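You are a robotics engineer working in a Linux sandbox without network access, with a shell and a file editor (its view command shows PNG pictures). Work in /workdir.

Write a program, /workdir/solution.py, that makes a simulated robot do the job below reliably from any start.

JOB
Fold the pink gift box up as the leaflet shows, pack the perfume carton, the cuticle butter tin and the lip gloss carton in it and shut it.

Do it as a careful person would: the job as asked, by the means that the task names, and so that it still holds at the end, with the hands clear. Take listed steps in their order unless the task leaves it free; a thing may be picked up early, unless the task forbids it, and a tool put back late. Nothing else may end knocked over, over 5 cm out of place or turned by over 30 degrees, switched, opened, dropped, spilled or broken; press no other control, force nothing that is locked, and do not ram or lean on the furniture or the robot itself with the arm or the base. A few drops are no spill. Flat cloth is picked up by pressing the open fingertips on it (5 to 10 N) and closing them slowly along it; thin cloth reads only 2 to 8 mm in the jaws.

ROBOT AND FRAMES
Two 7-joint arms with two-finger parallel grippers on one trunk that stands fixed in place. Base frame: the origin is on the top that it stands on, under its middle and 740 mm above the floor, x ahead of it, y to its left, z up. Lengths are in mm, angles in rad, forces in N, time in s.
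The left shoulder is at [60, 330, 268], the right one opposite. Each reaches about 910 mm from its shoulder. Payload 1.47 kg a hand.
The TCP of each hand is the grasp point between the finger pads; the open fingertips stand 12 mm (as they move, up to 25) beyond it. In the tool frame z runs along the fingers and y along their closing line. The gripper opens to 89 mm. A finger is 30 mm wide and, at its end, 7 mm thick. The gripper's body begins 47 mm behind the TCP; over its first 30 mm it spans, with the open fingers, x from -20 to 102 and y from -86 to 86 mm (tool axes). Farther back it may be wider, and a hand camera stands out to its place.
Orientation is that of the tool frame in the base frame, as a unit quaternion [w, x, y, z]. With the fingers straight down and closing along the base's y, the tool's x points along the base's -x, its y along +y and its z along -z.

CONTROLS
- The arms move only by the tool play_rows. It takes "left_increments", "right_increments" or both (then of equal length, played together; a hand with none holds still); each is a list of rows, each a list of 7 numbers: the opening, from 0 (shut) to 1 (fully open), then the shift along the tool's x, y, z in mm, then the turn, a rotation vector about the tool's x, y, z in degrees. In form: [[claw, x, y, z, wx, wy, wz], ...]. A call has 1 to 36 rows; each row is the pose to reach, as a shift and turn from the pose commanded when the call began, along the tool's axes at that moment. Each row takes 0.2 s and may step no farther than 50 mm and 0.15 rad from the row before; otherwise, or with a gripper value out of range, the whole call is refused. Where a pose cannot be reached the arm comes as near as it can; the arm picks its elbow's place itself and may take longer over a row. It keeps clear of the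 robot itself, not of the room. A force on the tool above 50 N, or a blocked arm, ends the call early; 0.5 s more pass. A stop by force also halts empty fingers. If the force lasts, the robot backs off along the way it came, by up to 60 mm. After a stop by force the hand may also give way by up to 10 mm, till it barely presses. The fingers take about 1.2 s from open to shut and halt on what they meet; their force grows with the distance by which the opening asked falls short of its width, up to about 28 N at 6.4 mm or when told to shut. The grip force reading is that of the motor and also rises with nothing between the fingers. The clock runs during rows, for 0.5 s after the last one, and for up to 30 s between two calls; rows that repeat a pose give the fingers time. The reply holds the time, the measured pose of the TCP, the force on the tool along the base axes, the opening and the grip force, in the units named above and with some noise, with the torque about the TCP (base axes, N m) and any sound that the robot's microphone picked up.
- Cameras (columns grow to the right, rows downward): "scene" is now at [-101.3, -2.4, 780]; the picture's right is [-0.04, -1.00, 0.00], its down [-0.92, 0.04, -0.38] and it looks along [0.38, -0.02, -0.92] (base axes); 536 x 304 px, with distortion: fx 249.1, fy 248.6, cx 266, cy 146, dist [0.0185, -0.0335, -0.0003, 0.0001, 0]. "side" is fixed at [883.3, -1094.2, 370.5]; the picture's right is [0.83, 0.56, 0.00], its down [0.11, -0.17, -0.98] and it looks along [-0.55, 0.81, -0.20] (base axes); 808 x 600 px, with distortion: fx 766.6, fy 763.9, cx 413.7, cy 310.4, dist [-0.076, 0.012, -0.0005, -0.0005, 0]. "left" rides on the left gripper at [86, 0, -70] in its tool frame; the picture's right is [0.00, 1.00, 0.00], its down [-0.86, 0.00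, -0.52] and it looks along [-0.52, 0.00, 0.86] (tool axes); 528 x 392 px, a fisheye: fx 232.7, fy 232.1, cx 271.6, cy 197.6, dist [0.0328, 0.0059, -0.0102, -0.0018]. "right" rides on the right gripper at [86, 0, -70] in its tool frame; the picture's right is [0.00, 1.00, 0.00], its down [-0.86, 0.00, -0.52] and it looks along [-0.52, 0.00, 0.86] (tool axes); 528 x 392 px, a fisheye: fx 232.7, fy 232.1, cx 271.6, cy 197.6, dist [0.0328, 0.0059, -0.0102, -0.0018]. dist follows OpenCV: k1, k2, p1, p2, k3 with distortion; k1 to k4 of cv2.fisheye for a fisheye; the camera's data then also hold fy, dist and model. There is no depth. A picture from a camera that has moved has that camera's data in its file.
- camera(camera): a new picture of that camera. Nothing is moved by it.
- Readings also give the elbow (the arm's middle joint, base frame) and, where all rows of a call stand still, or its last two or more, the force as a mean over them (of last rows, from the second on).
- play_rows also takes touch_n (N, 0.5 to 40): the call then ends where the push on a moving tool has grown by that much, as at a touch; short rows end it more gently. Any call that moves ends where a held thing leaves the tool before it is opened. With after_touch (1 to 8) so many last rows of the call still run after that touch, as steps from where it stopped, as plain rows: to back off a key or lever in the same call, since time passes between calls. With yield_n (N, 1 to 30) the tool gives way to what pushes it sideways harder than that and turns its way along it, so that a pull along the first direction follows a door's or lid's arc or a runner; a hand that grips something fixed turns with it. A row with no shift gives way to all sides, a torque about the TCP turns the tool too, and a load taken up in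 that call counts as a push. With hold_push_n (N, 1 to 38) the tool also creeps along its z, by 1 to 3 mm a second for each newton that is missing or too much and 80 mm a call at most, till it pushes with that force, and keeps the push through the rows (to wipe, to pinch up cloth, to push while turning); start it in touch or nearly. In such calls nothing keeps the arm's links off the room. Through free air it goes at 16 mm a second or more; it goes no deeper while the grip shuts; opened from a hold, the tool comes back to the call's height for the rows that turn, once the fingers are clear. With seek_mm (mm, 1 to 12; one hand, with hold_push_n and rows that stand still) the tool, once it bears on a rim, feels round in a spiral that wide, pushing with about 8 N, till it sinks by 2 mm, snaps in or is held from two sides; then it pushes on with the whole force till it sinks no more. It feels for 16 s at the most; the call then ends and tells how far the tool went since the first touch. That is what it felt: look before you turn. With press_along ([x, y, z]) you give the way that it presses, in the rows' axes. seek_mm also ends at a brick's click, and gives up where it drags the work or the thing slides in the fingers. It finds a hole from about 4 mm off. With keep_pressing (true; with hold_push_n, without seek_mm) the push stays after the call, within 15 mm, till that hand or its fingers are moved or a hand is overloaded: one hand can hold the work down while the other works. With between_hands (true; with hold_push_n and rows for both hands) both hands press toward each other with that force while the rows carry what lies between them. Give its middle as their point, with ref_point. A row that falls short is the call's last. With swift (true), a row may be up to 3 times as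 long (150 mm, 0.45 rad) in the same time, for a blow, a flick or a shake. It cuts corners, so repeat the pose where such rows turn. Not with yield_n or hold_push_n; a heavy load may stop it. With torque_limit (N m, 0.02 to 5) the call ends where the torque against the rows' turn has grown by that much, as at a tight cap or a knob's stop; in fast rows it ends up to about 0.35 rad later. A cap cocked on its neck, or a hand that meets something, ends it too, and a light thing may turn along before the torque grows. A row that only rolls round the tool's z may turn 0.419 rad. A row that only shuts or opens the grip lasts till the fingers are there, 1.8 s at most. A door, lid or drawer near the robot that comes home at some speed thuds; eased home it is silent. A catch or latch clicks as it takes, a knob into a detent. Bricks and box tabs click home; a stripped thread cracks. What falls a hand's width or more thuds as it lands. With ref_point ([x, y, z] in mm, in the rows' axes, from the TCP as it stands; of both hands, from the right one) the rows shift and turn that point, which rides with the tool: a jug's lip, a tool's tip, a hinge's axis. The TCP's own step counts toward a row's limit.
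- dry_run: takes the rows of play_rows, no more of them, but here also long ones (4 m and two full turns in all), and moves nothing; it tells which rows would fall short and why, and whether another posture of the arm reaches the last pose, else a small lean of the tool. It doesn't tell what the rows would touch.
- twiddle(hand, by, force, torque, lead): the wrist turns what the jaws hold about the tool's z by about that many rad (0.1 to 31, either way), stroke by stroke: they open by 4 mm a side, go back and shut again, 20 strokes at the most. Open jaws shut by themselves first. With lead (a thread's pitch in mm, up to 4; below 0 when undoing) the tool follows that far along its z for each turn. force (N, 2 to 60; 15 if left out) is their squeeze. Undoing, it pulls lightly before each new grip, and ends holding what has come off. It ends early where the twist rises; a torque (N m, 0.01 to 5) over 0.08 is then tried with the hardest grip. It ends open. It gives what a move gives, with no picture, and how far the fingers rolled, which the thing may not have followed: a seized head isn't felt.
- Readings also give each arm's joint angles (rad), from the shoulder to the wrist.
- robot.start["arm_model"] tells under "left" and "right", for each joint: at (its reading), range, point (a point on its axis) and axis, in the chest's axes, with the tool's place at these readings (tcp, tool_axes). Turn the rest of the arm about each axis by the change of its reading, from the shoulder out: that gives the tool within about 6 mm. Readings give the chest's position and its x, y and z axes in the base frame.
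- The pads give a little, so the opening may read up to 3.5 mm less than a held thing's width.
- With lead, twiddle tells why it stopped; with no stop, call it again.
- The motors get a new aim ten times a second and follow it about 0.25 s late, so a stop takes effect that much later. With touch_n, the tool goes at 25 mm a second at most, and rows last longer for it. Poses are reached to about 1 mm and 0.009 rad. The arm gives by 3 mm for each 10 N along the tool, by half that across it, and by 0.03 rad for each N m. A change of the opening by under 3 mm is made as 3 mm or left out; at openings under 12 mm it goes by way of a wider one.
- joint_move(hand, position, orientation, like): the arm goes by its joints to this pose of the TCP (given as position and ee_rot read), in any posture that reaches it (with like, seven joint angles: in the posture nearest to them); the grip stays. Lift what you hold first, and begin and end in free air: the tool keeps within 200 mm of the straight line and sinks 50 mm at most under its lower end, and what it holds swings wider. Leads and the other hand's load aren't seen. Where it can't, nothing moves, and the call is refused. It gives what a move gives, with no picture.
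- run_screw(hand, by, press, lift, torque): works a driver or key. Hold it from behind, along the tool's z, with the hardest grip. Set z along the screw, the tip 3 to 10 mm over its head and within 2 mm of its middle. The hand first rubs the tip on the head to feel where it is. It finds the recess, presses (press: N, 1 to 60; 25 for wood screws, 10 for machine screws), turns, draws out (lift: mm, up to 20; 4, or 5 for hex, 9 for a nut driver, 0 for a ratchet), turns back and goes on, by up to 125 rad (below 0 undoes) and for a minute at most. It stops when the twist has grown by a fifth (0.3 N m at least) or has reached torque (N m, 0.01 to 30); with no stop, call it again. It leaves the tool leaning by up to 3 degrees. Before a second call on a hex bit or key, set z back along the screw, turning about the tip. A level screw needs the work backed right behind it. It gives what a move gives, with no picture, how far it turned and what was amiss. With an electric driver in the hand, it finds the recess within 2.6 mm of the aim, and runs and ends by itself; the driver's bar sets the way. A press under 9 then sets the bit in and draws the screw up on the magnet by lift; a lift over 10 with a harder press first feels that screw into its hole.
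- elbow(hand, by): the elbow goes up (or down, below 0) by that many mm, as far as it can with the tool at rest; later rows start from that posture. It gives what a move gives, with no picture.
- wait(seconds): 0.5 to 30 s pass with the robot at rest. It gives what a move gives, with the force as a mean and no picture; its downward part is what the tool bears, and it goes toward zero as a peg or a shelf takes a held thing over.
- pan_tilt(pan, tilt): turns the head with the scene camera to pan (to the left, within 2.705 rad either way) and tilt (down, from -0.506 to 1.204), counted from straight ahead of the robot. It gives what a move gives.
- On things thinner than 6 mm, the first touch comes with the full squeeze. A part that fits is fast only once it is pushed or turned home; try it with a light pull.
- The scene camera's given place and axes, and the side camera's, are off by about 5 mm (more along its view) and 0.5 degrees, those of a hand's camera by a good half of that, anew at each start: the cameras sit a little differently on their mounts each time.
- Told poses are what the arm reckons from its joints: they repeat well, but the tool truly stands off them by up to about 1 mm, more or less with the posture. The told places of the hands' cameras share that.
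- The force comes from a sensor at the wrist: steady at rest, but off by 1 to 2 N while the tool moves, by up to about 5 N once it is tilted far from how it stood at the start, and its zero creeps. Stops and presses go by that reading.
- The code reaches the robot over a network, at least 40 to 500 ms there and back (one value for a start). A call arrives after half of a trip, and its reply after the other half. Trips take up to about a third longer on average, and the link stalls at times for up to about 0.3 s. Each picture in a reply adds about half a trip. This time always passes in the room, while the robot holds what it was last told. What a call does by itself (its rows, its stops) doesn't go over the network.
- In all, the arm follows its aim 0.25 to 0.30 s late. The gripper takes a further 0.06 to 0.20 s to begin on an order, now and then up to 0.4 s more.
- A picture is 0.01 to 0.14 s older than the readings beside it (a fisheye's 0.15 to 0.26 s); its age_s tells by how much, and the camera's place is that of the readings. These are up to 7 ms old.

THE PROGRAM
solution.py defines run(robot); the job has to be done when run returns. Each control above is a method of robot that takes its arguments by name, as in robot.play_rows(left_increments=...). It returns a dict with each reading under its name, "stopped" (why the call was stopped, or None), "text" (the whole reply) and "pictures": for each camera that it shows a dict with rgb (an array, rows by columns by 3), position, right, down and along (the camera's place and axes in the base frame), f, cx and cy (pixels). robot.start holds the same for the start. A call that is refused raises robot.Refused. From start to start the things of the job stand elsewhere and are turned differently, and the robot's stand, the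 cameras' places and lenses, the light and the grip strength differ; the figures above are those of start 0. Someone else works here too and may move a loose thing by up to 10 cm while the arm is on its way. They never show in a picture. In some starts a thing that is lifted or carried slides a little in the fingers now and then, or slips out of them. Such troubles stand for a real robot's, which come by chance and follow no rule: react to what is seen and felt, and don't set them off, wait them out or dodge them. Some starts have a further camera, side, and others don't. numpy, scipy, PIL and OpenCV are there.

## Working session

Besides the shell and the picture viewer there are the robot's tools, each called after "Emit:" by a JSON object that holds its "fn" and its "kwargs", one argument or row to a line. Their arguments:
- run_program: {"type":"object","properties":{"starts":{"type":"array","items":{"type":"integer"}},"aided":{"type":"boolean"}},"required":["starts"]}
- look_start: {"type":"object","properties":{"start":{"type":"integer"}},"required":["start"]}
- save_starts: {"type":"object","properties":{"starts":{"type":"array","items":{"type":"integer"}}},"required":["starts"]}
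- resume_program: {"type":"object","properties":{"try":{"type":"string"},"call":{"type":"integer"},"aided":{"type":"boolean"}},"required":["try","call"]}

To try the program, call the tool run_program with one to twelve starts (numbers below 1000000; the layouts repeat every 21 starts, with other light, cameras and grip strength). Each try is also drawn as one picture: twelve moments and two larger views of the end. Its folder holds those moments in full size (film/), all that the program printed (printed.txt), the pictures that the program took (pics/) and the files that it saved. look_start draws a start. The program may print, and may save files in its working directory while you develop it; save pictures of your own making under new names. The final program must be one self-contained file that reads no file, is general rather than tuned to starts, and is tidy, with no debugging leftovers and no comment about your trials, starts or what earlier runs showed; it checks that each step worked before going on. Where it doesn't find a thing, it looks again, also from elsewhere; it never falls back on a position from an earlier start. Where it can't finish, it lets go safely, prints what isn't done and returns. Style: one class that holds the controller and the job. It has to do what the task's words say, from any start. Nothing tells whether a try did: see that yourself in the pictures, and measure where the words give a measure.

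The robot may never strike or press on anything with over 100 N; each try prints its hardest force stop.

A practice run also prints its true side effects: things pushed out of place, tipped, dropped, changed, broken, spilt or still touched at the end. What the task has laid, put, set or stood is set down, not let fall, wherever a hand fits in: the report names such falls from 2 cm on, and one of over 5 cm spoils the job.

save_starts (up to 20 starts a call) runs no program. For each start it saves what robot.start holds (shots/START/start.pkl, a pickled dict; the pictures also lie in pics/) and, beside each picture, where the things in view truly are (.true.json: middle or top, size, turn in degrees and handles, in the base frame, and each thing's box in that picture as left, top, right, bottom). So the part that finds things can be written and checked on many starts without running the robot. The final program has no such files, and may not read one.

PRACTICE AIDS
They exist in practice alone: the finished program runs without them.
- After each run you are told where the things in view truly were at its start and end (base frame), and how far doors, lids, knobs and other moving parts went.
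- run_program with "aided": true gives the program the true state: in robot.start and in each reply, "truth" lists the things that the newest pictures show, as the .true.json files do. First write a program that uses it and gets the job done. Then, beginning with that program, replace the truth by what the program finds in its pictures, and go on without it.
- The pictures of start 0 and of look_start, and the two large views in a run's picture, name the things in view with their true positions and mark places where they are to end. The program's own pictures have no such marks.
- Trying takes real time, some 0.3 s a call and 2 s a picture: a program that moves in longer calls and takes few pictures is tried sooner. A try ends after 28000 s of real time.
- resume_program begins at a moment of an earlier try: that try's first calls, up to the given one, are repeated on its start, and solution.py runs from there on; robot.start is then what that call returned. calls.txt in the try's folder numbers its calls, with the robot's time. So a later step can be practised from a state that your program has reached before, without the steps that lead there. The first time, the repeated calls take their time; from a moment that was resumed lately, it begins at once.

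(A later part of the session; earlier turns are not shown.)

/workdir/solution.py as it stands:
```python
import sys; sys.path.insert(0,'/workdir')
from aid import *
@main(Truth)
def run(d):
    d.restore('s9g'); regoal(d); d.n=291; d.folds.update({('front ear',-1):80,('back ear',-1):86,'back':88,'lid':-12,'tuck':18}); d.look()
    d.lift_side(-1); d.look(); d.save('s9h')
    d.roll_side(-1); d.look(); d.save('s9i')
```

Emit:
{"fn": "resume_program", "kwargs": {
  "try": "050_start9",
  "call": 291,
  "aided": true
}}

```text
start 9: the program ran to its end; ended at 804 s after 57 calls; force stops 0; side effects: none; picture: runs/052_start9/film.png
truly, at the start (base frame, mm): pink gift box middle [184.0, -114.0, 2.0], turned 56.0 degrees; perfume carton middle [505.0, 158.0, 13.0], turned -65.0 degrees; pink gift box inside top [181.0, -111.0, 3.0], turned 56.0 degrees; cuticle butter tin middle [432.0, 125.0, 13.0], turned -65.0 degrees; lip gloss carton middle [569.0, 187.0, 13.0], turned -65.0 degrees; pink gift box right front ear middle [318.0, -66.0, 2.0], turned to -0.0 degrees (shut 90.0, open 0.0); present tray middle [496.0, 154.0, 5.0], turned -65.0 degrees; pink gift box front wall middle [255.0, -161.0, 2.0], turned to 0.0 degrees (shut 90.0, open 0.0); pink gift box right outer wall middle [254.0, -10.0, 2.0], turned to -0.0 degrees (shut 90.0, open 0.0); pink gift box right wall top middle [273.0, 19.0, 2.0], turned to 0.0 degrees (shut 90.0, open 0.0); pink gift box right inner wall middle [292.0, 48.0, 2.0], turned to 0.0 degrees (shut 90.0, open 0.0); pink gift box left front ear middle [191.0, -255.0, 2.0], turned to -0.0 degrees (shut 90.0, open 0.0); pink gift box right back ear middle [178.0, 28.0, 2.0], turned to 0.0 degrees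 (shut 90.0, open 0.0); pink gift box back wall middle [113.0, -66.0, 2.0], turned to -0.0 degrees (shut 90.0, open 0.0); pink gift box left outer wall middle [115.0, -218.0, 2.0], turned to -0.0 degrees (shut 90.0, open 0.0)
truly, at the end (base frame, mm): pink gift box middle [259.0, 125.0, 2.0], turned 105.0 degrees; perfume carton middle [505.0, 158.0, 13.0], turned -65.0 degrees; pink gift box inside top [255.0, 124.0, 3.0], turned 105.0 degrees; cuticle butter tin middle [432.0, 125.0, 13.0], turned -65.0 degrees; lip gloss carton middle [569.0, 187.0, 13.0], turned -65.0 degrees; pink gift box left inner wall middle [287.0, 21.0, 72.0], turned to 75.8 degrees (shut 90.0, open 0.0); pink gift box left lid wing middle [220.0, 6.0, 116.0], turned to 0.1 degrees (shut 90.0, open 0.0); pink gift box right wall top middle [236.0, 212.0, 64.0], turned to 94.1 degrees (shut 90.0, open 0.0); pink gift box left wall top middle [294.0, -5.0, 54.0], turned to 24.8 degrees (shut 90.0, open 0.0); pink gift box left front ear middle [312.0, 44.0, 32.0], turned to 86.5 degrees (shut 90.0, open 0.0); pink gift box front wall middle [311.0, 139.0, 33.0], turned to 90.1 degrees (shut 90.0, open 0.0); pink gift box right inner wall middle [237.0, 208.0, 33.0], turned to 85.2 degrees (shut 90.0, open 0.0); pink gift box right outer wall middle [235.0, 215.0, 33.0], turned to 89.6 degrees (shut 90.0, open 0.0); pink gift box left outer wall middle [289.0, 15.0, 26.0], turned to 50.4 degrees (shut 90.0, open 0.0); pink gift box lid middle [193.0, 107.0, 115.0], turned to -12.2 degrees (shut 90.0, open 0.0); pink gift box right lid wing middle [166.0, 209.0, 116.0], turned to 0.1 degrees (shut 90.0, open 0.0)
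truly, parts that move: pink gift box right front ear turns from 90 (shut) to 0 (open) degrees: -0 at the start, -0 to 89.5 on the way, 89.5 at the end; pink gift box front wall turns from 90 (shut) to 0 (open) degrees: 0 at the start, 0 to 90.1 on the way, 90.1 at the end; pink gift box right outer wall turns from 90 (shut) to 0 (open) degrees: -0 at the start, -0 to 89.6 on the way, 89.6 at the end; pink gift box right wall top turns from 90 (shut) to 0 (open) degrees: 0 at the start, 0 to 94.2 on the way, 94.1 at the end; pink gift box right inner wall turns from 90 (shut) to 0 (open) degrees: 0 at the start, 0 to 85.2 on the way, 85.2 at the end; pink gift box left front ear turns from 90 (shut) to 0 (open) degrees: -0 at the start, -0 to 90.2 on the way, 86.5 at the end; pink gift box right back ear turns from 90 (shut) to 0 (open) degrees: 0 at the start, 0 to 89.5 on the way, 89.5 at the end; pink gift box back wall turns from 90 (shut) to 0 (open) degrees: -0 at the start, -0 to 88.1 on the way, 88.1 at the end
#293 look [260. 125. 105.] front=90 back=88 lid=-12 tuck=18 fe+=90 be+=90 o+=90 t+=94 i+=85 fe-=80 be-=86
#293 plan 0.03 right [260. 125. 105.] None
#306 flick True | fe+=90 i-=51 front=90 t+=94 i+=85 o+=90 t-=13 fe-=80 back=88 be-=86 | l[ 6. -0.  2.] r[-4.  1.  4.] [259. 127. 105.] 0
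#312 look [260. 125. 105.] front=90 back=88 lid=-12 tuck=18 fe+=90 be+=90 o+=90 t+=94 i+=85 fe-=80 be-=86 i-=27
SAVED s9h at call 312
#312 plan 0.23 right [260. 125. 105.] None
#321 roll 0 | i-=30 t-=3 be+=90 o-=3 | l[ 0.  1. -0.] r[ 0. -0.  0.] [259. 125. 105.] 0
#322 roll 1 | i-=44 t-=8 o-=5 | l[ 2.  0. -0.] r[-2. -0. -0.] [259. 125. 105.] 0
#323 roll 2 | o-=16 | l[ 2.  0. -0.] r[-2.  1. -0.] [259. 125. 105.] 0
#324 roll 3 | i-=49 t-=12 o-=26 | l[ 2. -0.  1.] r[-2.  0.  0.] [259. 125. 105.] 0
#325 roll 4 | i-=43 t-=9 o-=42 fe-=85 | l[1. 0. 0.] r[-1. -0. -0.] [259. 125. 105.] 0
#326 roll 5 | i-=40 o-=54 | l[0. 0. 0.] r[-1.  0.  0.] [259. 125. 105.] 0
#327 roll 6 | o-=65 | l[0. 1. 0.] r[-1. -0. -0.] [259. 125. 105.] 0
#328 roll 7 | i-=36 o-=79 | l[ 1.  1. -0.] r[-1. -0.  1.] [259. 125. 105.] 0
#329 roll 8 | o-=89 | l[ 0.  1. -0.] r[-1. -0.  1.] [259. 125. 105.] 0
#330 roll 9 | t-=12 i-=47 | l[ 2.  0. -0.] r[-2. -0.  2.] [259. 125. 105.] 0
#331 roll 10 | t-=21 i-=64 | l[ 1.  0. -0.] r[-1.  1.  4.] [259. 125. 105.] 0
#332 roll 11 | t-=24 i-=88 | l[ 1.  0. -0.] r[-3.  2.  6.] [259. 125. 105.] 0
#333 roll 12 | t-=20 i-=116 | l[ 1.  1. -0.] r[-1. -1.  2.] [259. 125. 105.] 0
#334 roll 13 | t-=18 i-=122 o-=88 | l[-0.  1. -0.] r[-0.  1.  1.] [259. 125. 105.] 0
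#335 roll 14 | i-=127 | l[-1.  1. -0.] r[ 0. -1.  1.] [259. 125. 105.] 0
#336 roll 15 | i-=137 o-=90 | l[-3.  1. -0.] r[ 2. -0. -0.] [260. 124. 105.] 0
#337 roll 16 | i-=131 t-=33 | l[-4.  1.  0.] r[ 3. -1. -1.] [260. 124. 105.] 0
#338 roll 17 | i-=129 t-=41 | l[-4.  2.  1.] r[ 3. -1. -2.] [260. 123. 105.] 0
#339 shut | i-=125 t-=54 | l[-1.  1.  2.] r[-0. -1. -3.] [259. 124. 105.] 0
#340 open | t-=45 | l[-1.  1. -0.] r[ 1. -0. -0.] [259. 125. 105.] 0
#341 above | i-=86 t-=27 fe-=87 o-=52 be-=86 | l[-0.  1.  0.] r[-0. -0. -0.] [259. 125. 105.] 0
#343 pressed | i-=92 | l[-1.  0. -0.] r[-1.  1. 29.] [259. 125. 105.] 0
#348 look [259. 125. 105.] front=90 back=88 lid=-12 tuck=18 fe+=90 be+=90 o+=90 t+=94 i+=85 fe-=86 be-=85 o-=50 t-=25 i-=76
SAVED s9i at call 348
```

```bash
cd /workdir && ls && wc -l src/*.py aid.py solution.py
```

```text
__pycache__
aid.py
build.py
cam.py
clash.py
dev.py
fitk.py
job.py
kin.py
lay.py
mont.py
offline.py
ops.py
pics
runs
shots
solution.py
src
start0
t.py
topv.py
v
why.py
  179 src/a_base.py
  129 src/b_move.py
  243 src/c_plan.py
  271 src/e_job.py
   55 aid.py
    7 solution.py
  884 total
```

```bash
cd /workdir && cat src/a_base.py src/b_move.py
```

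```text
"""Folds the pink gift box, packs the three presents and shuts the lid.

Box frame: u runs along the floor's long side, v from the front wall to the lid, z up. Lengths are in mm and
angles in degrees. Every step is a set of hand poses in that frame; a planner picks the hands and the place on
the table where the step can be done, and the box is looked at before and after it.
"""
import itertools
import re
from collections import namedtuple

import cv2
import numpy as np
from scipy.spatial.transform import Rotation

Pose = namedtuple('Pose', 'p R o')  # TCP position, tool axes, opening

X, Y, Z = np.eye(3)
HANDS = ('left', 'right')
OTHER = {'left': 'right', 'right': 'left'}
SHOULDER = {'left': np.array([60., 330, 268]), 'right': np.array([60., -330, 268])}
UPPER_ARM, FOREARM, WRIST_BACK, WRIST_ASIDE = 297.7, 351.2, 247., 76.
OPEN = 88.7
CARD = 3.
LEAFLET = (420., 152., 265.)  # width, depth and height of the leaning board
TRAY = (240., 130.)

# Balls (x, y, z, radius) round the camera post, and round the room that an arm takes up over its own foot.
POST = np.array([(0, 0, 25, 52), (60, 0, 100, 32), (0, 0, 100, 40), (-85, 0, 100, 40)]
                + [(15 - .23 * z, 0, z, 30) for z in range(160, 800, 55)], float)
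COLUMN = {hand: np.array([(*SHOULDER[hand][:2], z, 62 if z < 200 else 100) for z in range(30, 600, 70)])
          for hand in HANDS}


def _panels():
    """Panels of the blank, parents first: name -> (parent, point on the crease, way out from it, outline)."""
    def span(u, v0, v1):
        return [(-u, v0), (u, v0), (u, v1), (-u, v1)]
    panels = {
        'floor': (None, (0, 0), (0, 0), span(93.3, -54, 54)),
        'front': ('floor', (0, -54), (0, -1), [(-90, -54), (-90, -117), (-10, -117), (-7, -110), (0, -107),
                                               (7, -110), (10, -117), (90, -117), (90, -54)]),
        'back': ('floor', (0, 54), (0, 1), span(90, 54, 117)),
        'lid': ('back', (0, 117), (0, 1), span(82, 117, 221.4)),
        'tuck': ('lid', (0, 221.4), (0, 1), span(82, 221.4, 278)),
    }
    ear = [(90, 57), (139, 57), (139, 98), (120, 113), (90, 113)]
    sides = {
        'front ear': ('front', 90, [(u, -v) for u, v in ear]),
        'back ear': ('back', 90, ear),
        'outer': ('floor', 93.3, [(93.3, -54), (156.3, -54), (156.3, 54), (93.3, 54)]),
        'top': ('outer', 156.3, [(156.3, -51), (163.3, -51), (163.3, 51), (156.3, 51)]),
        'inner': ('top', 163.3, [(163.3, -51), (225, -48), (225, 48), (163.3, 51)]),
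        'wing': ('lid', 82, [(82, 120), (103, 128), (124, 148), (139, 175), (139, 198), (82, 217)]),
    }
    for side in (1, -1):
        for name, (parent, crease, outline) in sides.items():
            parent = (parent, side) if parent in sides else parent
            panels[name, side] = (parent, (side * crease, 0), (side, 0), [(side * u, v) for u, v in outline])
    return panels


PANELS = _panels()


class Failed(Exception):
    """The job cannot go on."""


class Blocked(Exception):
    """A move did not get where it was meant to."""


def unit(v):
    v = np.asarray(v, float)
    return v / np.maximum(np.linalg.norm(v, axis=-1, keepdims=True), 1e-9)


def dot(a, b):
    return np.sum(a * b, axis=-1)


def wrap(angle):
    return (angle + 180) % 360 - 180


def heading(v):
    return np.degrees(np.arctan2(v[..., 1], v[..., 0]))


def cos(angle):
    return np.cos(np.radians(angle))


def sin(angle):
    return np.sin(np.radians(angle))


def turn(axis, angle):
    return Rotation.from_rotvec(np.multiply.outer(np.radians(angle), unit(axis))).as_matrix()


def shortfall(value, wanted, scale):
    """Cost that grows as a clearance falls below what is wanted."""
    return (np.maximum(wanted - value, 0) / scale) ** 2


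def risk(gap, wanted):
    """Cost of a gap: slight where it is ample, and steep below what is wanted."""
    return shortfall(gap, wanted, wanted / 2) + shortfall(gap, 3 * wanted, 3 * wanted)


def aim(camera, lean=(0, 0)):
    """Axes of a tool that points down with its camera toward `camera`, its rear end leaning toward u and v."""
    z = -unit([np.tan(np.radians(lean[0])), np.tan(np.radians(lean[1])), 1])
    x = np.array([camera[0], camera[1], 0.])
    x = unit(x - z * (x @ z))
    return np.column_stack([x, np.cross(z, x), z])


def reach(opening):
    """How far the fingertips stand beyond the TCP."""
    return np.sqrt(55 ** 2 - (opening / 2 - 8.9) ** 2) - 29.7


def tip_at(point, R, opening=0., x=0., y=0.):
    """Pose that brings the spot (x, y) of the fingertips' plane to `point`."""
    return Pose(np.asarray(point, float) - R @ [x, y, reach(opening)], R, opening)


def shifted(pose, by):
    return pose._replace(p=pose.p + by)


def placed(pose, place):
    """A pose of the box frame in the base frame, for one place (x, y, yaw) of the box or for many."""
    place = np.asarray(place, float)
    B = turn(Z, place[..., 2])
    return Pose(B @ pose.p + place * [1, 1, 0], B @ pose.R, pose.o)


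def spread(points, place):
    """Points of the box frame in the base frame, for one place of the box or for many."""
    place = np.asarray(place, float)
    return points @ np.swapaxes(turn(Z, place[..., 2]), -1, -2) + (place * [1, 1, 0])[..., None, :]


def panel_frames(folds):
    """Turn and shift that take each panel from the flat blank to its place at these crease angles."""
    frames = {None: (np.eye(3), np.zeros(3))}
    for name, (parent, crease, out, _) in PANELS.items():
        R, t = frames[parent]
        angle = folds.get(name, 0)
        if angle:
            hinge, fold = np.array([*crease, CARD / 2]), turn(np.cross([*out, 0], Z), angle)
            R, t = R @ fold, t + R @ (hinge - fold @ hinge)
        frames[name] = (R, t)
    return frames


def box_points(folds):
    """Corners, edge middles and middles of all panels."""
    points = []
    for name, (R, t) in panel_frames(folds).items():
        if name:
            corners = np.array([(u, v, CARD / 2) for u, v in PANELS[name][3]])
            points.append(np.vstack([corners, (corners + np.roll(corners, 1, 0)) / 2, corners.mean(0)]) @ R.T + t)
    points = np.vstack(points)
    return points[np.unique(np.round(points / 18), axis=0, return_index=True)[1]]


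class Packer:
    def __init__(self, robot):
        self.robot = robot
        self.reading = robot.start
        self.goal = {hand: self.measured(hand) for hand in HANDS}
        self.busy = set()  # hands that hold something
        self.folds = dict.fromkeys(PANELS, 0.)
        self.place = self.table = self.leaflet = self.tray = None

    # ---- Moving the hands

    def measured(self, hand):
        w, x, y, z = self.reading[hand + '_ee_rot']
        return Pose(np.array(self.reading[hand + '_position']), Rotation.from_quat([x, y, z, w]).as_matrix(),
                    min(self.reading[hand + '_opening'], OPEN))

    def force(self, hand):
        return np.array(self.reading[hand + '_wrist_force'])

    def call(self, control, **arguments):
        try:
            reply = getattr(self.robot, control)(**arguments)
        except self.robot.Refused as refusal:
            raise Blocked(str(refusal))
        if 'left_position' in reply:
            self.reading = reply
        return reply

    def wait(self, seconds):
        self.call('wait', seconds=seconds)

    def move(self, hand, *poses, step=40., rest=0, carrying=False, **options):
        """Go through poses of the base frame. Returns why the move stopped early, or None."""
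        rows, last = [], self.goal[hand]
        for pose in poses:
            swing = Rotation.from_matrix(last.R.T @ pose.R).as_rotvec()
            count = int(np.ceil(max(np.linalg.norm(pose.p - last.p) / step, np.linalg.norm(swing) / .13, 1e-3)))
            rows += [Pose(last.p + (pose.p - last.p) * part, last.R @ Rotation.from_rotvec(swing * part).as_matrix(),
                          pose.o) for part in np.arange(1, count + 1) / count]
            last = pose
        rows += [last] * rest
        while rows:
            stopped, done = self.play(hand, rows[:36], options)
            if stopped and (carrying or 'held thing' not in stopped):
                return stopped
            rows = rows[done:]
        return None

    def play(self, hand, rows, options):
        """Play one call's rows and keep track of the pose that the arm is then commanded to."""
        start = self.goal[hand]
        increments = [[row.o / OPEN, *start.R.T @ (row.p - start.p),
                       *np.degrees(Rotation.from_matrix(start.R.T @ row.R).as_rotvec())] for row in rows]
        reply = self.call('play_rows', **{hand + '_increments': np.array(increments).tolist()}, **options)
        stopped, now = reply['stopped'], self.measured(hand)
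        short = 'out of reach' in reply['text']
        touched = bool(stopped) and 'as much as was asked' in stopped
        row = re.match(r'stopped in row (\d+)', stopped or '')
        if touched and row and 'hold_push_n' not in options:
            before, after = ([start] + rows)[int(row[1]) - 1:int(row[1]) + 1]
            way = unit(after.p - before.p)
            self.goal[hand] = after._replace(p=before.p + way * ((now.p - before.p) @ way))
        elif stopped or short:
            self.goal[hand] = now._replace(o=rows[int(row[1]) - 1].o if row else rows[-1].o)
        else:
            self.goal[hand] = rows[-1]._replace(p=now.p) if 'hold_push_n' in options else rows[-1]
        if short or stopped and not touched and 'held thing' not in stopped:
            raise Blocked(stopped or f'the {hand} hand fell short')
        return stopped, int(row[1]) if row else len(rows)

    def settle(self, hand):
        """In free air the commanded pose is taken to be the measured one, so that small errors do not add up."""
        self.goal[hand] = self.measured(hand)._replace(o=self.goal[hand].o)

    def grip(self, hand, opening):
        self.move(hand, self.goal[hand]._replace(o=opening), rest=1)

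    def follow(self, hand, poses, **options):
        """Go through poses of the box frame."""
        return self.move(hand, *(placed(pose, self.place) for pose in poses), **options)

    def touch(self, hand, way, force=2.5):
        """Move slowly by `way` until the hand touches something."""
        if not self.move(hand, shifted(self.goal[hand], way), step=1.5, touch_n=force):
            raise Blocked(f'the {hand} hand found nothing to touch')

    def give(self, hand):
        """Matrix that turns a force on the tool into the distance by which the arm gives."""
        out = unit((self.goal[hand].p - SHOULDER[hand]) * [1, 1, 0])
        axes = np.column_stack([out, np.cross(Z, out), Z])
        return axes @ np.linalg.inv([[1.9, 0, -1], [0, 1.9, 0], [-1, 0, 2.8]]) @ axes.T

    def load(self, hand, wanted, zero):
        """Press on what the hand touches until the force on it is `wanted` more than `zero`."""
        for _ in range(3):
            missing = wanted + zero - self.force(hand)
            if np.linalg.norm(missing) < 2:
                break
            self.move(hand, shifted(self.goal[hand], -.85 * self.give(hand) @ missing), step=4, rest=1)

    def press(self, hand, force):
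        """Come down on what is under the fingertips and keep pressing on it."""
        self.touch(hand, -Z * 18)
        way = unit(-self.give(hand) @ Z)
        self.busy.add(hand)
        self.move(hand, self.goal[hand], rest=10, hold_push_n=float(force * -way[2]), keep_pressing=True,
                  press_along=(self.goal[hand].R.T @ way).tolist())

    def withdraw(self, hand, distance=75.):
        """Draw the hand back along its fingers."""
        pose = self.goal[hand]
        self.move(hand, shifted(pose, -pose.R[:, 2] * distance), rest=1)
        self.settle(hand)
        self.busy.discard(hand)

    def travel(self, hand, pose, then=()):
        """Go through free air to a pose of the base frame.

        The other hand, if it is free, first makes room for that way and for the poses that follow.
        """
        other = OTHER[hand]
        if other not in self.busy:
            needed = self.route(hand, pose)[0] + list(then)
            balls = self.posture(hand, self.stack(needed))[0]
            if self.gap(balls, self.posture(other, self.measured(other))[0]).min() < 75:
                self.stand_aside(other, needed)
        self.fly(hand, *self.route(hand, pose, self.measured(other)))

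    def fly(self, hand, route, cost):
        self.note('plan', 'route', hand, float(cost))
        if cost > 25:
            raise Blocked(f'there is no free way for the {hand} hand')
        self.move(hand, *route, step=45, rest=1)
        self.settle(hand)
        if np.linalg.norm(self.goal[hand].p - route[-1].p) > .7:
            self.move(hand, route[-1], rest=1)
            self.settle(hand)
```

```bash
cd /workdir && cat src/c_plan.py
```

```text
    # ---- Planning

    @staticmethod
    def posture(hand, pose):
        """Balls (x, y, z, radius) round an arm with its elbow up, the wrist's roll, and how strained it is."""
        p, R, shoulder = pose.p, pose.R, SHOULDER[hand]
        along = R[..., 2]
        hub = p - along * WRIST_BACK
        level = unit(np.cross(along, np.cross(Z, hub - shoulder)))
        aside = level
        for _ in range(8):
            wrist = hub - aside * WRIST_ASIDE
            distance = np.linalg.norm(wrist - shoulder, axis=-1, keepdims=True)
            line = (wrist - shoulder) / distance
            left = unit(np.cross(Z, line))
            ahead = np.clip((distance ** 2 + UPPER_ARM ** 2 - FOREARM ** 2) / (2 * distance), -UPPER_ARM, UPPER_ARM)
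            elbow = shoulder + line * ahead + np.cross(line, left) * np.sqrt(UPPER_ARM ** 2 - ahead ** 2)
            fore = unit(wrist - elbow)
            bend = fore - along * dot(fore, along)[..., None]
            aside = unit(aside + unit(bend + .12 * level) * np.sign(dot(bend, level) + .12)[..., None])
        pivot, upper = np.cross(aside, along), unit(elbow - shoulder)
        roll = np.degrees(np.arctan2(dot(np.cross(aside, R[..., 0]), -along), dot(aside, R[..., 0])))
        distance = distance[..., 0]
        strain = (shortfall(-distance, -600, 25) + shortfall(distance, 190, 20) + shortfall(-abs(roll), -140, 12)
                  + shortfall(dot(pivot, left), .6, .25) + shortfall(dot(bend, level), .3, .25)
                  + shortfall(np.linalg.norm((wrist - shoulder)[..., :2], axis=-1), 150, 25)
                  + shortfall(-abs(heading(line)), -135, 15))
        half = pose.o / 2
        tool = [(0, s * y, z, r) for s in (1, -1) for y, z, r in
                ((half + 4, 10, 16), (half + 6, -16, 19), (28 + .7 * half, -52, 25), (17, -82, 38), (17, -125, 40))]
        tool = np.array(tool + [(-42, 0, -101, 26), (92, 0, -82, 26), (55, 0, -125, 18),
                                (0, 0, -170, 44), (0, 0, -212, 45), (0, 0, -250, 45)], float)
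        links = [(wrist, 46), ((wrist + hub) / 2, 44), (wrist + 60 * pivot, 42), (wrist - 70 * fore + 55 * pivot, 40)]
        links += [(elbow + fore * d, 48) for d in (80, 145, 210, 280)]
        links += [(elbow, 65), (elbow - 70 * left, 58), (elbow - 60 * left + 70 * fore, 52)]
        links += [(shoulder + upper * d, 55) for d in (110, 175, 240)]
        links += [(shoulder - 70 * left, 50), (shoulder - 60 * left + 80 * upper, 46)]
        links += [(0 * p + shoulder - Z * d, 58) for d in (0, 70, 140, 210)]
        centres = np.concatenate([p[..., None, :] + tool[:, :3] @ np.swapaxes(R, -1, -2),
                                  np.stack([centre for centre, _ in links], -2)], -2)
        radii = np.r_[tool[:, 3], [radius for _, radius in links]]
        return np.concatenate([centres, np.broadcast_to(radii[:, None], centres.shape[:-1] + (1,))], -1), roll, strain

    @staticmethod
    def gap(a, b):
        """Least distance between two sets of balls."""
        ca, cb = a[..., :3], b[..., :3]
        squared = dot(ca, ca)[..., None] + dot(cb, cb)[..., None, :] - 2 * ca @ np.swapaxes(cb, -1, -2)
        return (np.sqrt(np.maximum(squared, 0)) - a[..., 3:] - b[..., None, :, 3]).min((-1, -2))

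    @staticmethod
    def local(points, place):
        """Points of the base frame in the frame of a thing at (x, y, yaw)."""
        return (points - [place[0], place[1], 0]) @ turn(Z, place[2])

    def margins(self, points):
        """How far points are from the table's front edge, and from its other edges, where walls may stand."""
        place, (length, depth) = self.table
        q = self.local(points, place)
        return q[..., 1] + depth / 2, np.minimum(length / 2 - abs(q[..., 0]), depth / 2 - q[..., 1])

    def off_leaflet(self, points):
        width, depth, height = LEAFLET
        q = self.local(points, self.leaflet)
        slope = unit([0, depth, height])
        up = np.clip(q @ slope, 0, np.hypot(depth, height))
        nearest = np.clip(q[..., :1], -width / 2, width / 2) * X + up[..., None] * slope
        under = (q @ np.cross(X, slope) < 0) & (q[..., 1] < depth + 60)
        return np.where(under, abs(q[..., 0]) - width / 2, np.linalg.norm(q - nearest, axis=-1))

    def off_tray(self, points):
        beyond = abs(self.local(points, self.tray)) - [TRAY[0] / 2, TRAY[1] / 2, 24]
        return np.linalg.norm(np.maximum(beyond, 0), axis=-1) + np.minimum(beyond[..., :2].max(-1), 0) * (
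            beyond[..., 2] < 0)

    def arm_cost(self, hand, pose, tray=True):
        """Cost of the strain on an arm and of its nearness to the room, and the balls round it."""
        balls, _, strain = self.posture(hand, pose)
        centres, radii = balls[..., :-4, :3], balls[..., :-4, 3]
        cost = (strain + risk((self.margins(centres)[1] - radii).min(-1) + 15, 25)
                + risk((self.off_leaflet(centres) - radii)[..., :-3].min(-1), 30)
                + risk(self.gap(balls[..., :-4, :], POST), 25)
                + risk(self.gap(balls[..., :16, :], balls[..., -7:, :]), 25)
                + risk(self.gap(balls[..., :20, :], COLUMN[OTHER[hand]]), 30) + shortfall(pose.p[..., 0], 120, 110))
        if tray and self.tray is not None:
            cost = cost + shortfall((self.off_tray(centres) - radii).min(-1), 15, 8)
        return cost, balls

    def box_cost(self, points, feet, places):
        """Cost of having the box at these places. `feet` are its points that have to be over the table."""
        world = spread(points, places)
        standing = world[..., points[:, 2] > 8, :]
        cost = (shortfall(np.minimum(*self.margins(spread(feet, places))).min(-1), 22, 8)
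                + shortfall(self.margins(world)[1].min(-1), 15, 10)
                + shortfall(self.off_leaflet(world).min(-1), 25, 12))
        if self.tray is not None:
            cost = cost + shortfall(self.off_tray(world).min(-1), 22, 10)
        if standing.size:
            balls = np.concatenate([standing, 0 * standing[..., :1]], -1)
            cost = cost + shortfall(self.gap(balls, np.vstack([POST[:7], COLUMN['left'][:3], COLUMN['right'][:3]])), 15, 15)
        return cost

    @staticmethod
    def stack(poses):
        return Pose(np.array([pose.p for pose in poses]), np.array([pose.R for pose in poses]),
                    max(pose.o for pose in poses))

    def route(self, hand, target, other=None):
        """The safest of some ways that rise, swing round the arm's own axis and come down, and its cost.

        `other` is the pose of the other hand, if that counts as being in the way.
        """
        start, shoulder = self.goal[hand], SHOULDER[hand]
        ends = []
        for pose in (start, target):
            axis = np.cross(-Z, pose.R[:, 2])
            tilt = unit(axis) * np.arctan2(np.linalg.norm(axis), -pose.R[2, 2])
            bearing = heading(pose.p - shoulder)
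            roll = wrap(heading(Rotation.from_rotvec(-tilt).apply(pose.R[:, 0])) - bearing)
            ends.append(np.array([np.linalg.norm((pose.p - shoulder)[:2]), bearing, roll, *tilt]))
        joint = np.degrees(self.reading[hand + '_joint angles'][6]) * (1 if hand == 'left' else -1)
        ends[0][2] += 360 * round((joint - ends[0][2]) / 360)
        ends[1][2] += 360 * round((self.posture(hand, target)[1] - ends[1][2]) / 360)
        card = None if self.place is None else spread(box_points(self.folds), self.place)
        other = other and self.posture(OTHER[hand], other)[0]
        best = (None, np.inf)
        for height, radius in itertools.product((0, 140, 220, 290, 360), (None, 220, 300, 420)):
            low, high = max(start.p[2], height), max(target.p[2], height)
            swing = []
            for part in np.linspace(0, 1, 11):
                out, bearing, roll, *tilt = ends[0] + (ends[1] - ends[0]) * part
                out += (radius - out) * min(1, 4 * part, 4 - 4 * part) if radius else 0
                swing.append(Pose(shoulder * [1, 1, 0] + [out * cos(bearing), out * sin(bearing), low + (high - low) * part],
                                  Rotation.from_rotvec(tilt).as_matrix() @ aim((cos(bearing + roll), sin(bearing + roll))),
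                                  target.o if part or hand in self.busy else start.o))
            way = [start, swing[0]._replace(p=(start.p + swing[0].p) / 2), *swing,
                   target._replace(p=(target.p + swing[-1].p) / 2), target]
            cost, balls = self.arm_cost(hand, self.stack(way))
            cost[3:-3] += shortfall((balls[3:-3, :16, 2] - balls[3:-3, :16, 3]).min(-1), 45, 10)
            if card is not None:
                cost[3:-3] += shortfall(self.gap(balls[3:-3], np.c_[card, np.full(len(card), 10)]), 25, 10)
            if other is not None:
                cost = cost + risk(self.gap(balls, other) - 20, 25)
            cost = np.maximum(cost - np.maximum(*(cost[k] * np.linspace(1 + k, -k, len(cost)) for k in (0, -1))), 0)
            cost = cost.max() + cost.mean() + height / 4000 + .05 * bool(radius)
            if cost < best[1]:
                best = (way[1:], cost)
        return best

    def stand_aside(self, hand, poses):
        """Park a hand where it is clear of the room and of the other arm at these poses."""
        other = self.posture(OTHER[hand], self.stack(poses))[0].reshape(-1, 4)
        spots = [Pose(SHOULDER[hand] * [1, 1, 0] + [out * cos(bearing), out * sin(bearing), z],
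                      aim((cos(bearing), sin(bearing))), self.goal[hand].o)
                 for bearing in range(-105, 106, 15) for out in (280, 350, 420) for z in (290, 360)]
        cost, balls = self.arm_cost(hand, self.stack(spots))
        cost = cost + shortfall(self.gap(balls, other), 90, 40)
        cost = cost + np.linalg.norm(self.stack(spots).p - self.goal[hand].p, axis=-1) / 2000
        routes = [(*self.route(hand, spots[k], self.measured(OTHER[hand])), cost[k]) for k in np.argsort(cost)[:4]]
        self.fly(hand, *min(routes, key=lambda route: route[1] + route[2])[:2])

    def places(self, turning):
        """Places on the table that the box might be moved to, beginning with the one that it has."""
        yaws = np.arange(-180, 180, 15.) if turning else [self.place[2]]
        grid = np.array(list(itertools.product(np.arange(60, 620, 25.), np.arange(-500, 501, 25.), yaws)))
        return np.vstack([self.place, grid[np.minimum(*self.margins(grid * [1, 1, 0])) > 60]])

    def plan(self, ways, shapes=(), feet=(), turning=True, stay=.6):
        """Choose a way of doing a step, its hands and a place for the box.

        A way has the poses of the hand that works and of the one that holds (or None), in the box frame. `shapes`
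        are crease angles that the box goes through. Returns the way, the working hand, the place and the way there.
        """
        now = box_points(self.folds)
        points = np.vstack([now] + [box_points({**self.folds, **shape}) for shape in shapes])
        floor = np.array([(u, v, 0) for u in (-75, 75) for v in (-40, 40)], float)
        places = self.places(turning)
        effort = (stay + np.linalg.norm(places[:, :2] - self.place[:2], axis=1) / 600
                  + abs(wrap(places[:, 2] - self.place[2])) / 200)
        effort[0] = 0
        base = self.box_cost(points, floor, places) + effort
        keep = base < max(base[0], 6) + 1e-6
        places, base = places[keep], base[keep]
        found = []
        for way, hand in itertools.product(ways, HANDS):
            cost, alive = base.copy(), np.arange(len(places))
            jobs = [(OTHER[hand], way['hold'])] if way.get('hold') else []
            work = way['work']
            jobs += [(hand, work[k]) for k in sorted(set(np.linspace(0, len(work) - 1, 6).round().astype(int)))]
            low = [pose.p + pose.R[:, 2] * 20 for _, pose in jobs if pose.p[2] < 45]
            if low:
                cost += shortfall(np.minimum(*self.margins(spread(np.array(low), places))).min(-1), 25, 8)
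            worst, holder = np.zeros(len(places)), None
            for mover, pose in jobs:
                limit = max(5, cost[0] + worst[0]) if alive[0] == 0 else 5
                live = cost[alive] + worst[alive] <= max(min(limit, 12), (cost + worst)[alive].min()) + 1e-6
                alive, holder = alive[live], None if holder is None else holder[live]
                extra, balls = self.arm_cost(mover, placed(pose, places[alive]))
                if mover != hand:
                    holder = balls
                    cost[alive] += extra
                    continue
                if holder is not None:
                    extra = extra + risk(np.minimum(self.gap(balls[:, 13:], holder), self.gap(balls, holder[:, 13:])) - 20, 20)
                worst[alive] = np.maximum(worst[alive], extra)
            total = (cost + worst)[alive]
            found += [(total[k], way, hand, places[alive[k]]) for k in np.argsort(total)[:40]]
        found.sort(key=lambda option: option[0])
        best, carries = (np.inf,), {}
        for cost, way, hand, place in found[:150]:
            if cost >= best[0]:
                break
            if tuple(place) not in carries:
                carries[tuple(place)] = self.carry_plan(place, now, floor) if (place != self.place).any() else (0, None)
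            extra, carry = carries[tuple(place)]
            if cost + extra < best[0]:
                best = (cost + extra, way, hand, place, carry)
        return best

    def carry_plan(self, place, points, floor):
        """Cheapest way of sliding the box to `place`: its cost, and the hand, its hold and the places on the way."""
        flat = self.folds['front'] < 60
        holds = [tip_at((u, v, CARD), aim(camera), OPEN) for u, v in ((0, 60), (0, 0), (0, 130), (-50, 60), (50, 60))
                 for camera in (X, Y, -X, -Y)] if flat else \
                [tip_at((u, -54, 34), aim(camera), 34.) for u in (-45, 45) for camera in (X, -X)]
        parts = np.linspace(0, 1, 11)[:, None]
        bows = [(0, 0)] + [(size * cos(a), size * sin(a)) for size in (50, 110) for a in range(0, 360, 60)]
        change = np.r_[place[:2] - self.place[:2], wrap(place[2] - self.place[2])]
        paths = np.array([self.place + change * parts + np.array([*bow, 0]) * np.sin(np.pi * parts) for bow in bows])
        cost = self.box_cost(points, floor, paths.reshape(-1, 3)).reshape(len(paths), -1)
        cost = np.maximum(cost - np.maximum(cost[:, :1], cost[:, -1:]), 0).max(1) + np.linalg.norm(bows, axis=1) / 500
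        best = (np.inf, None)
        for k in np.argsort(cost)[:3]:
            for hand, hold in itertools.product(HANDS, holds):
                poses = placed(hold, paths[k])
                wound = abs(np.diff(self.posture(hand, poses)[1])).max() > 120
                total = cost[k] + self.arm_cost(hand, poses)[0].max() + 50 * wound
                if flat:
                    total += np.linalg.norm(hold.p[:2] - [0, 60]) / 300
                if total < best[0]:
                    best = (total, (hand, hold, paths[k]))
        return best
```

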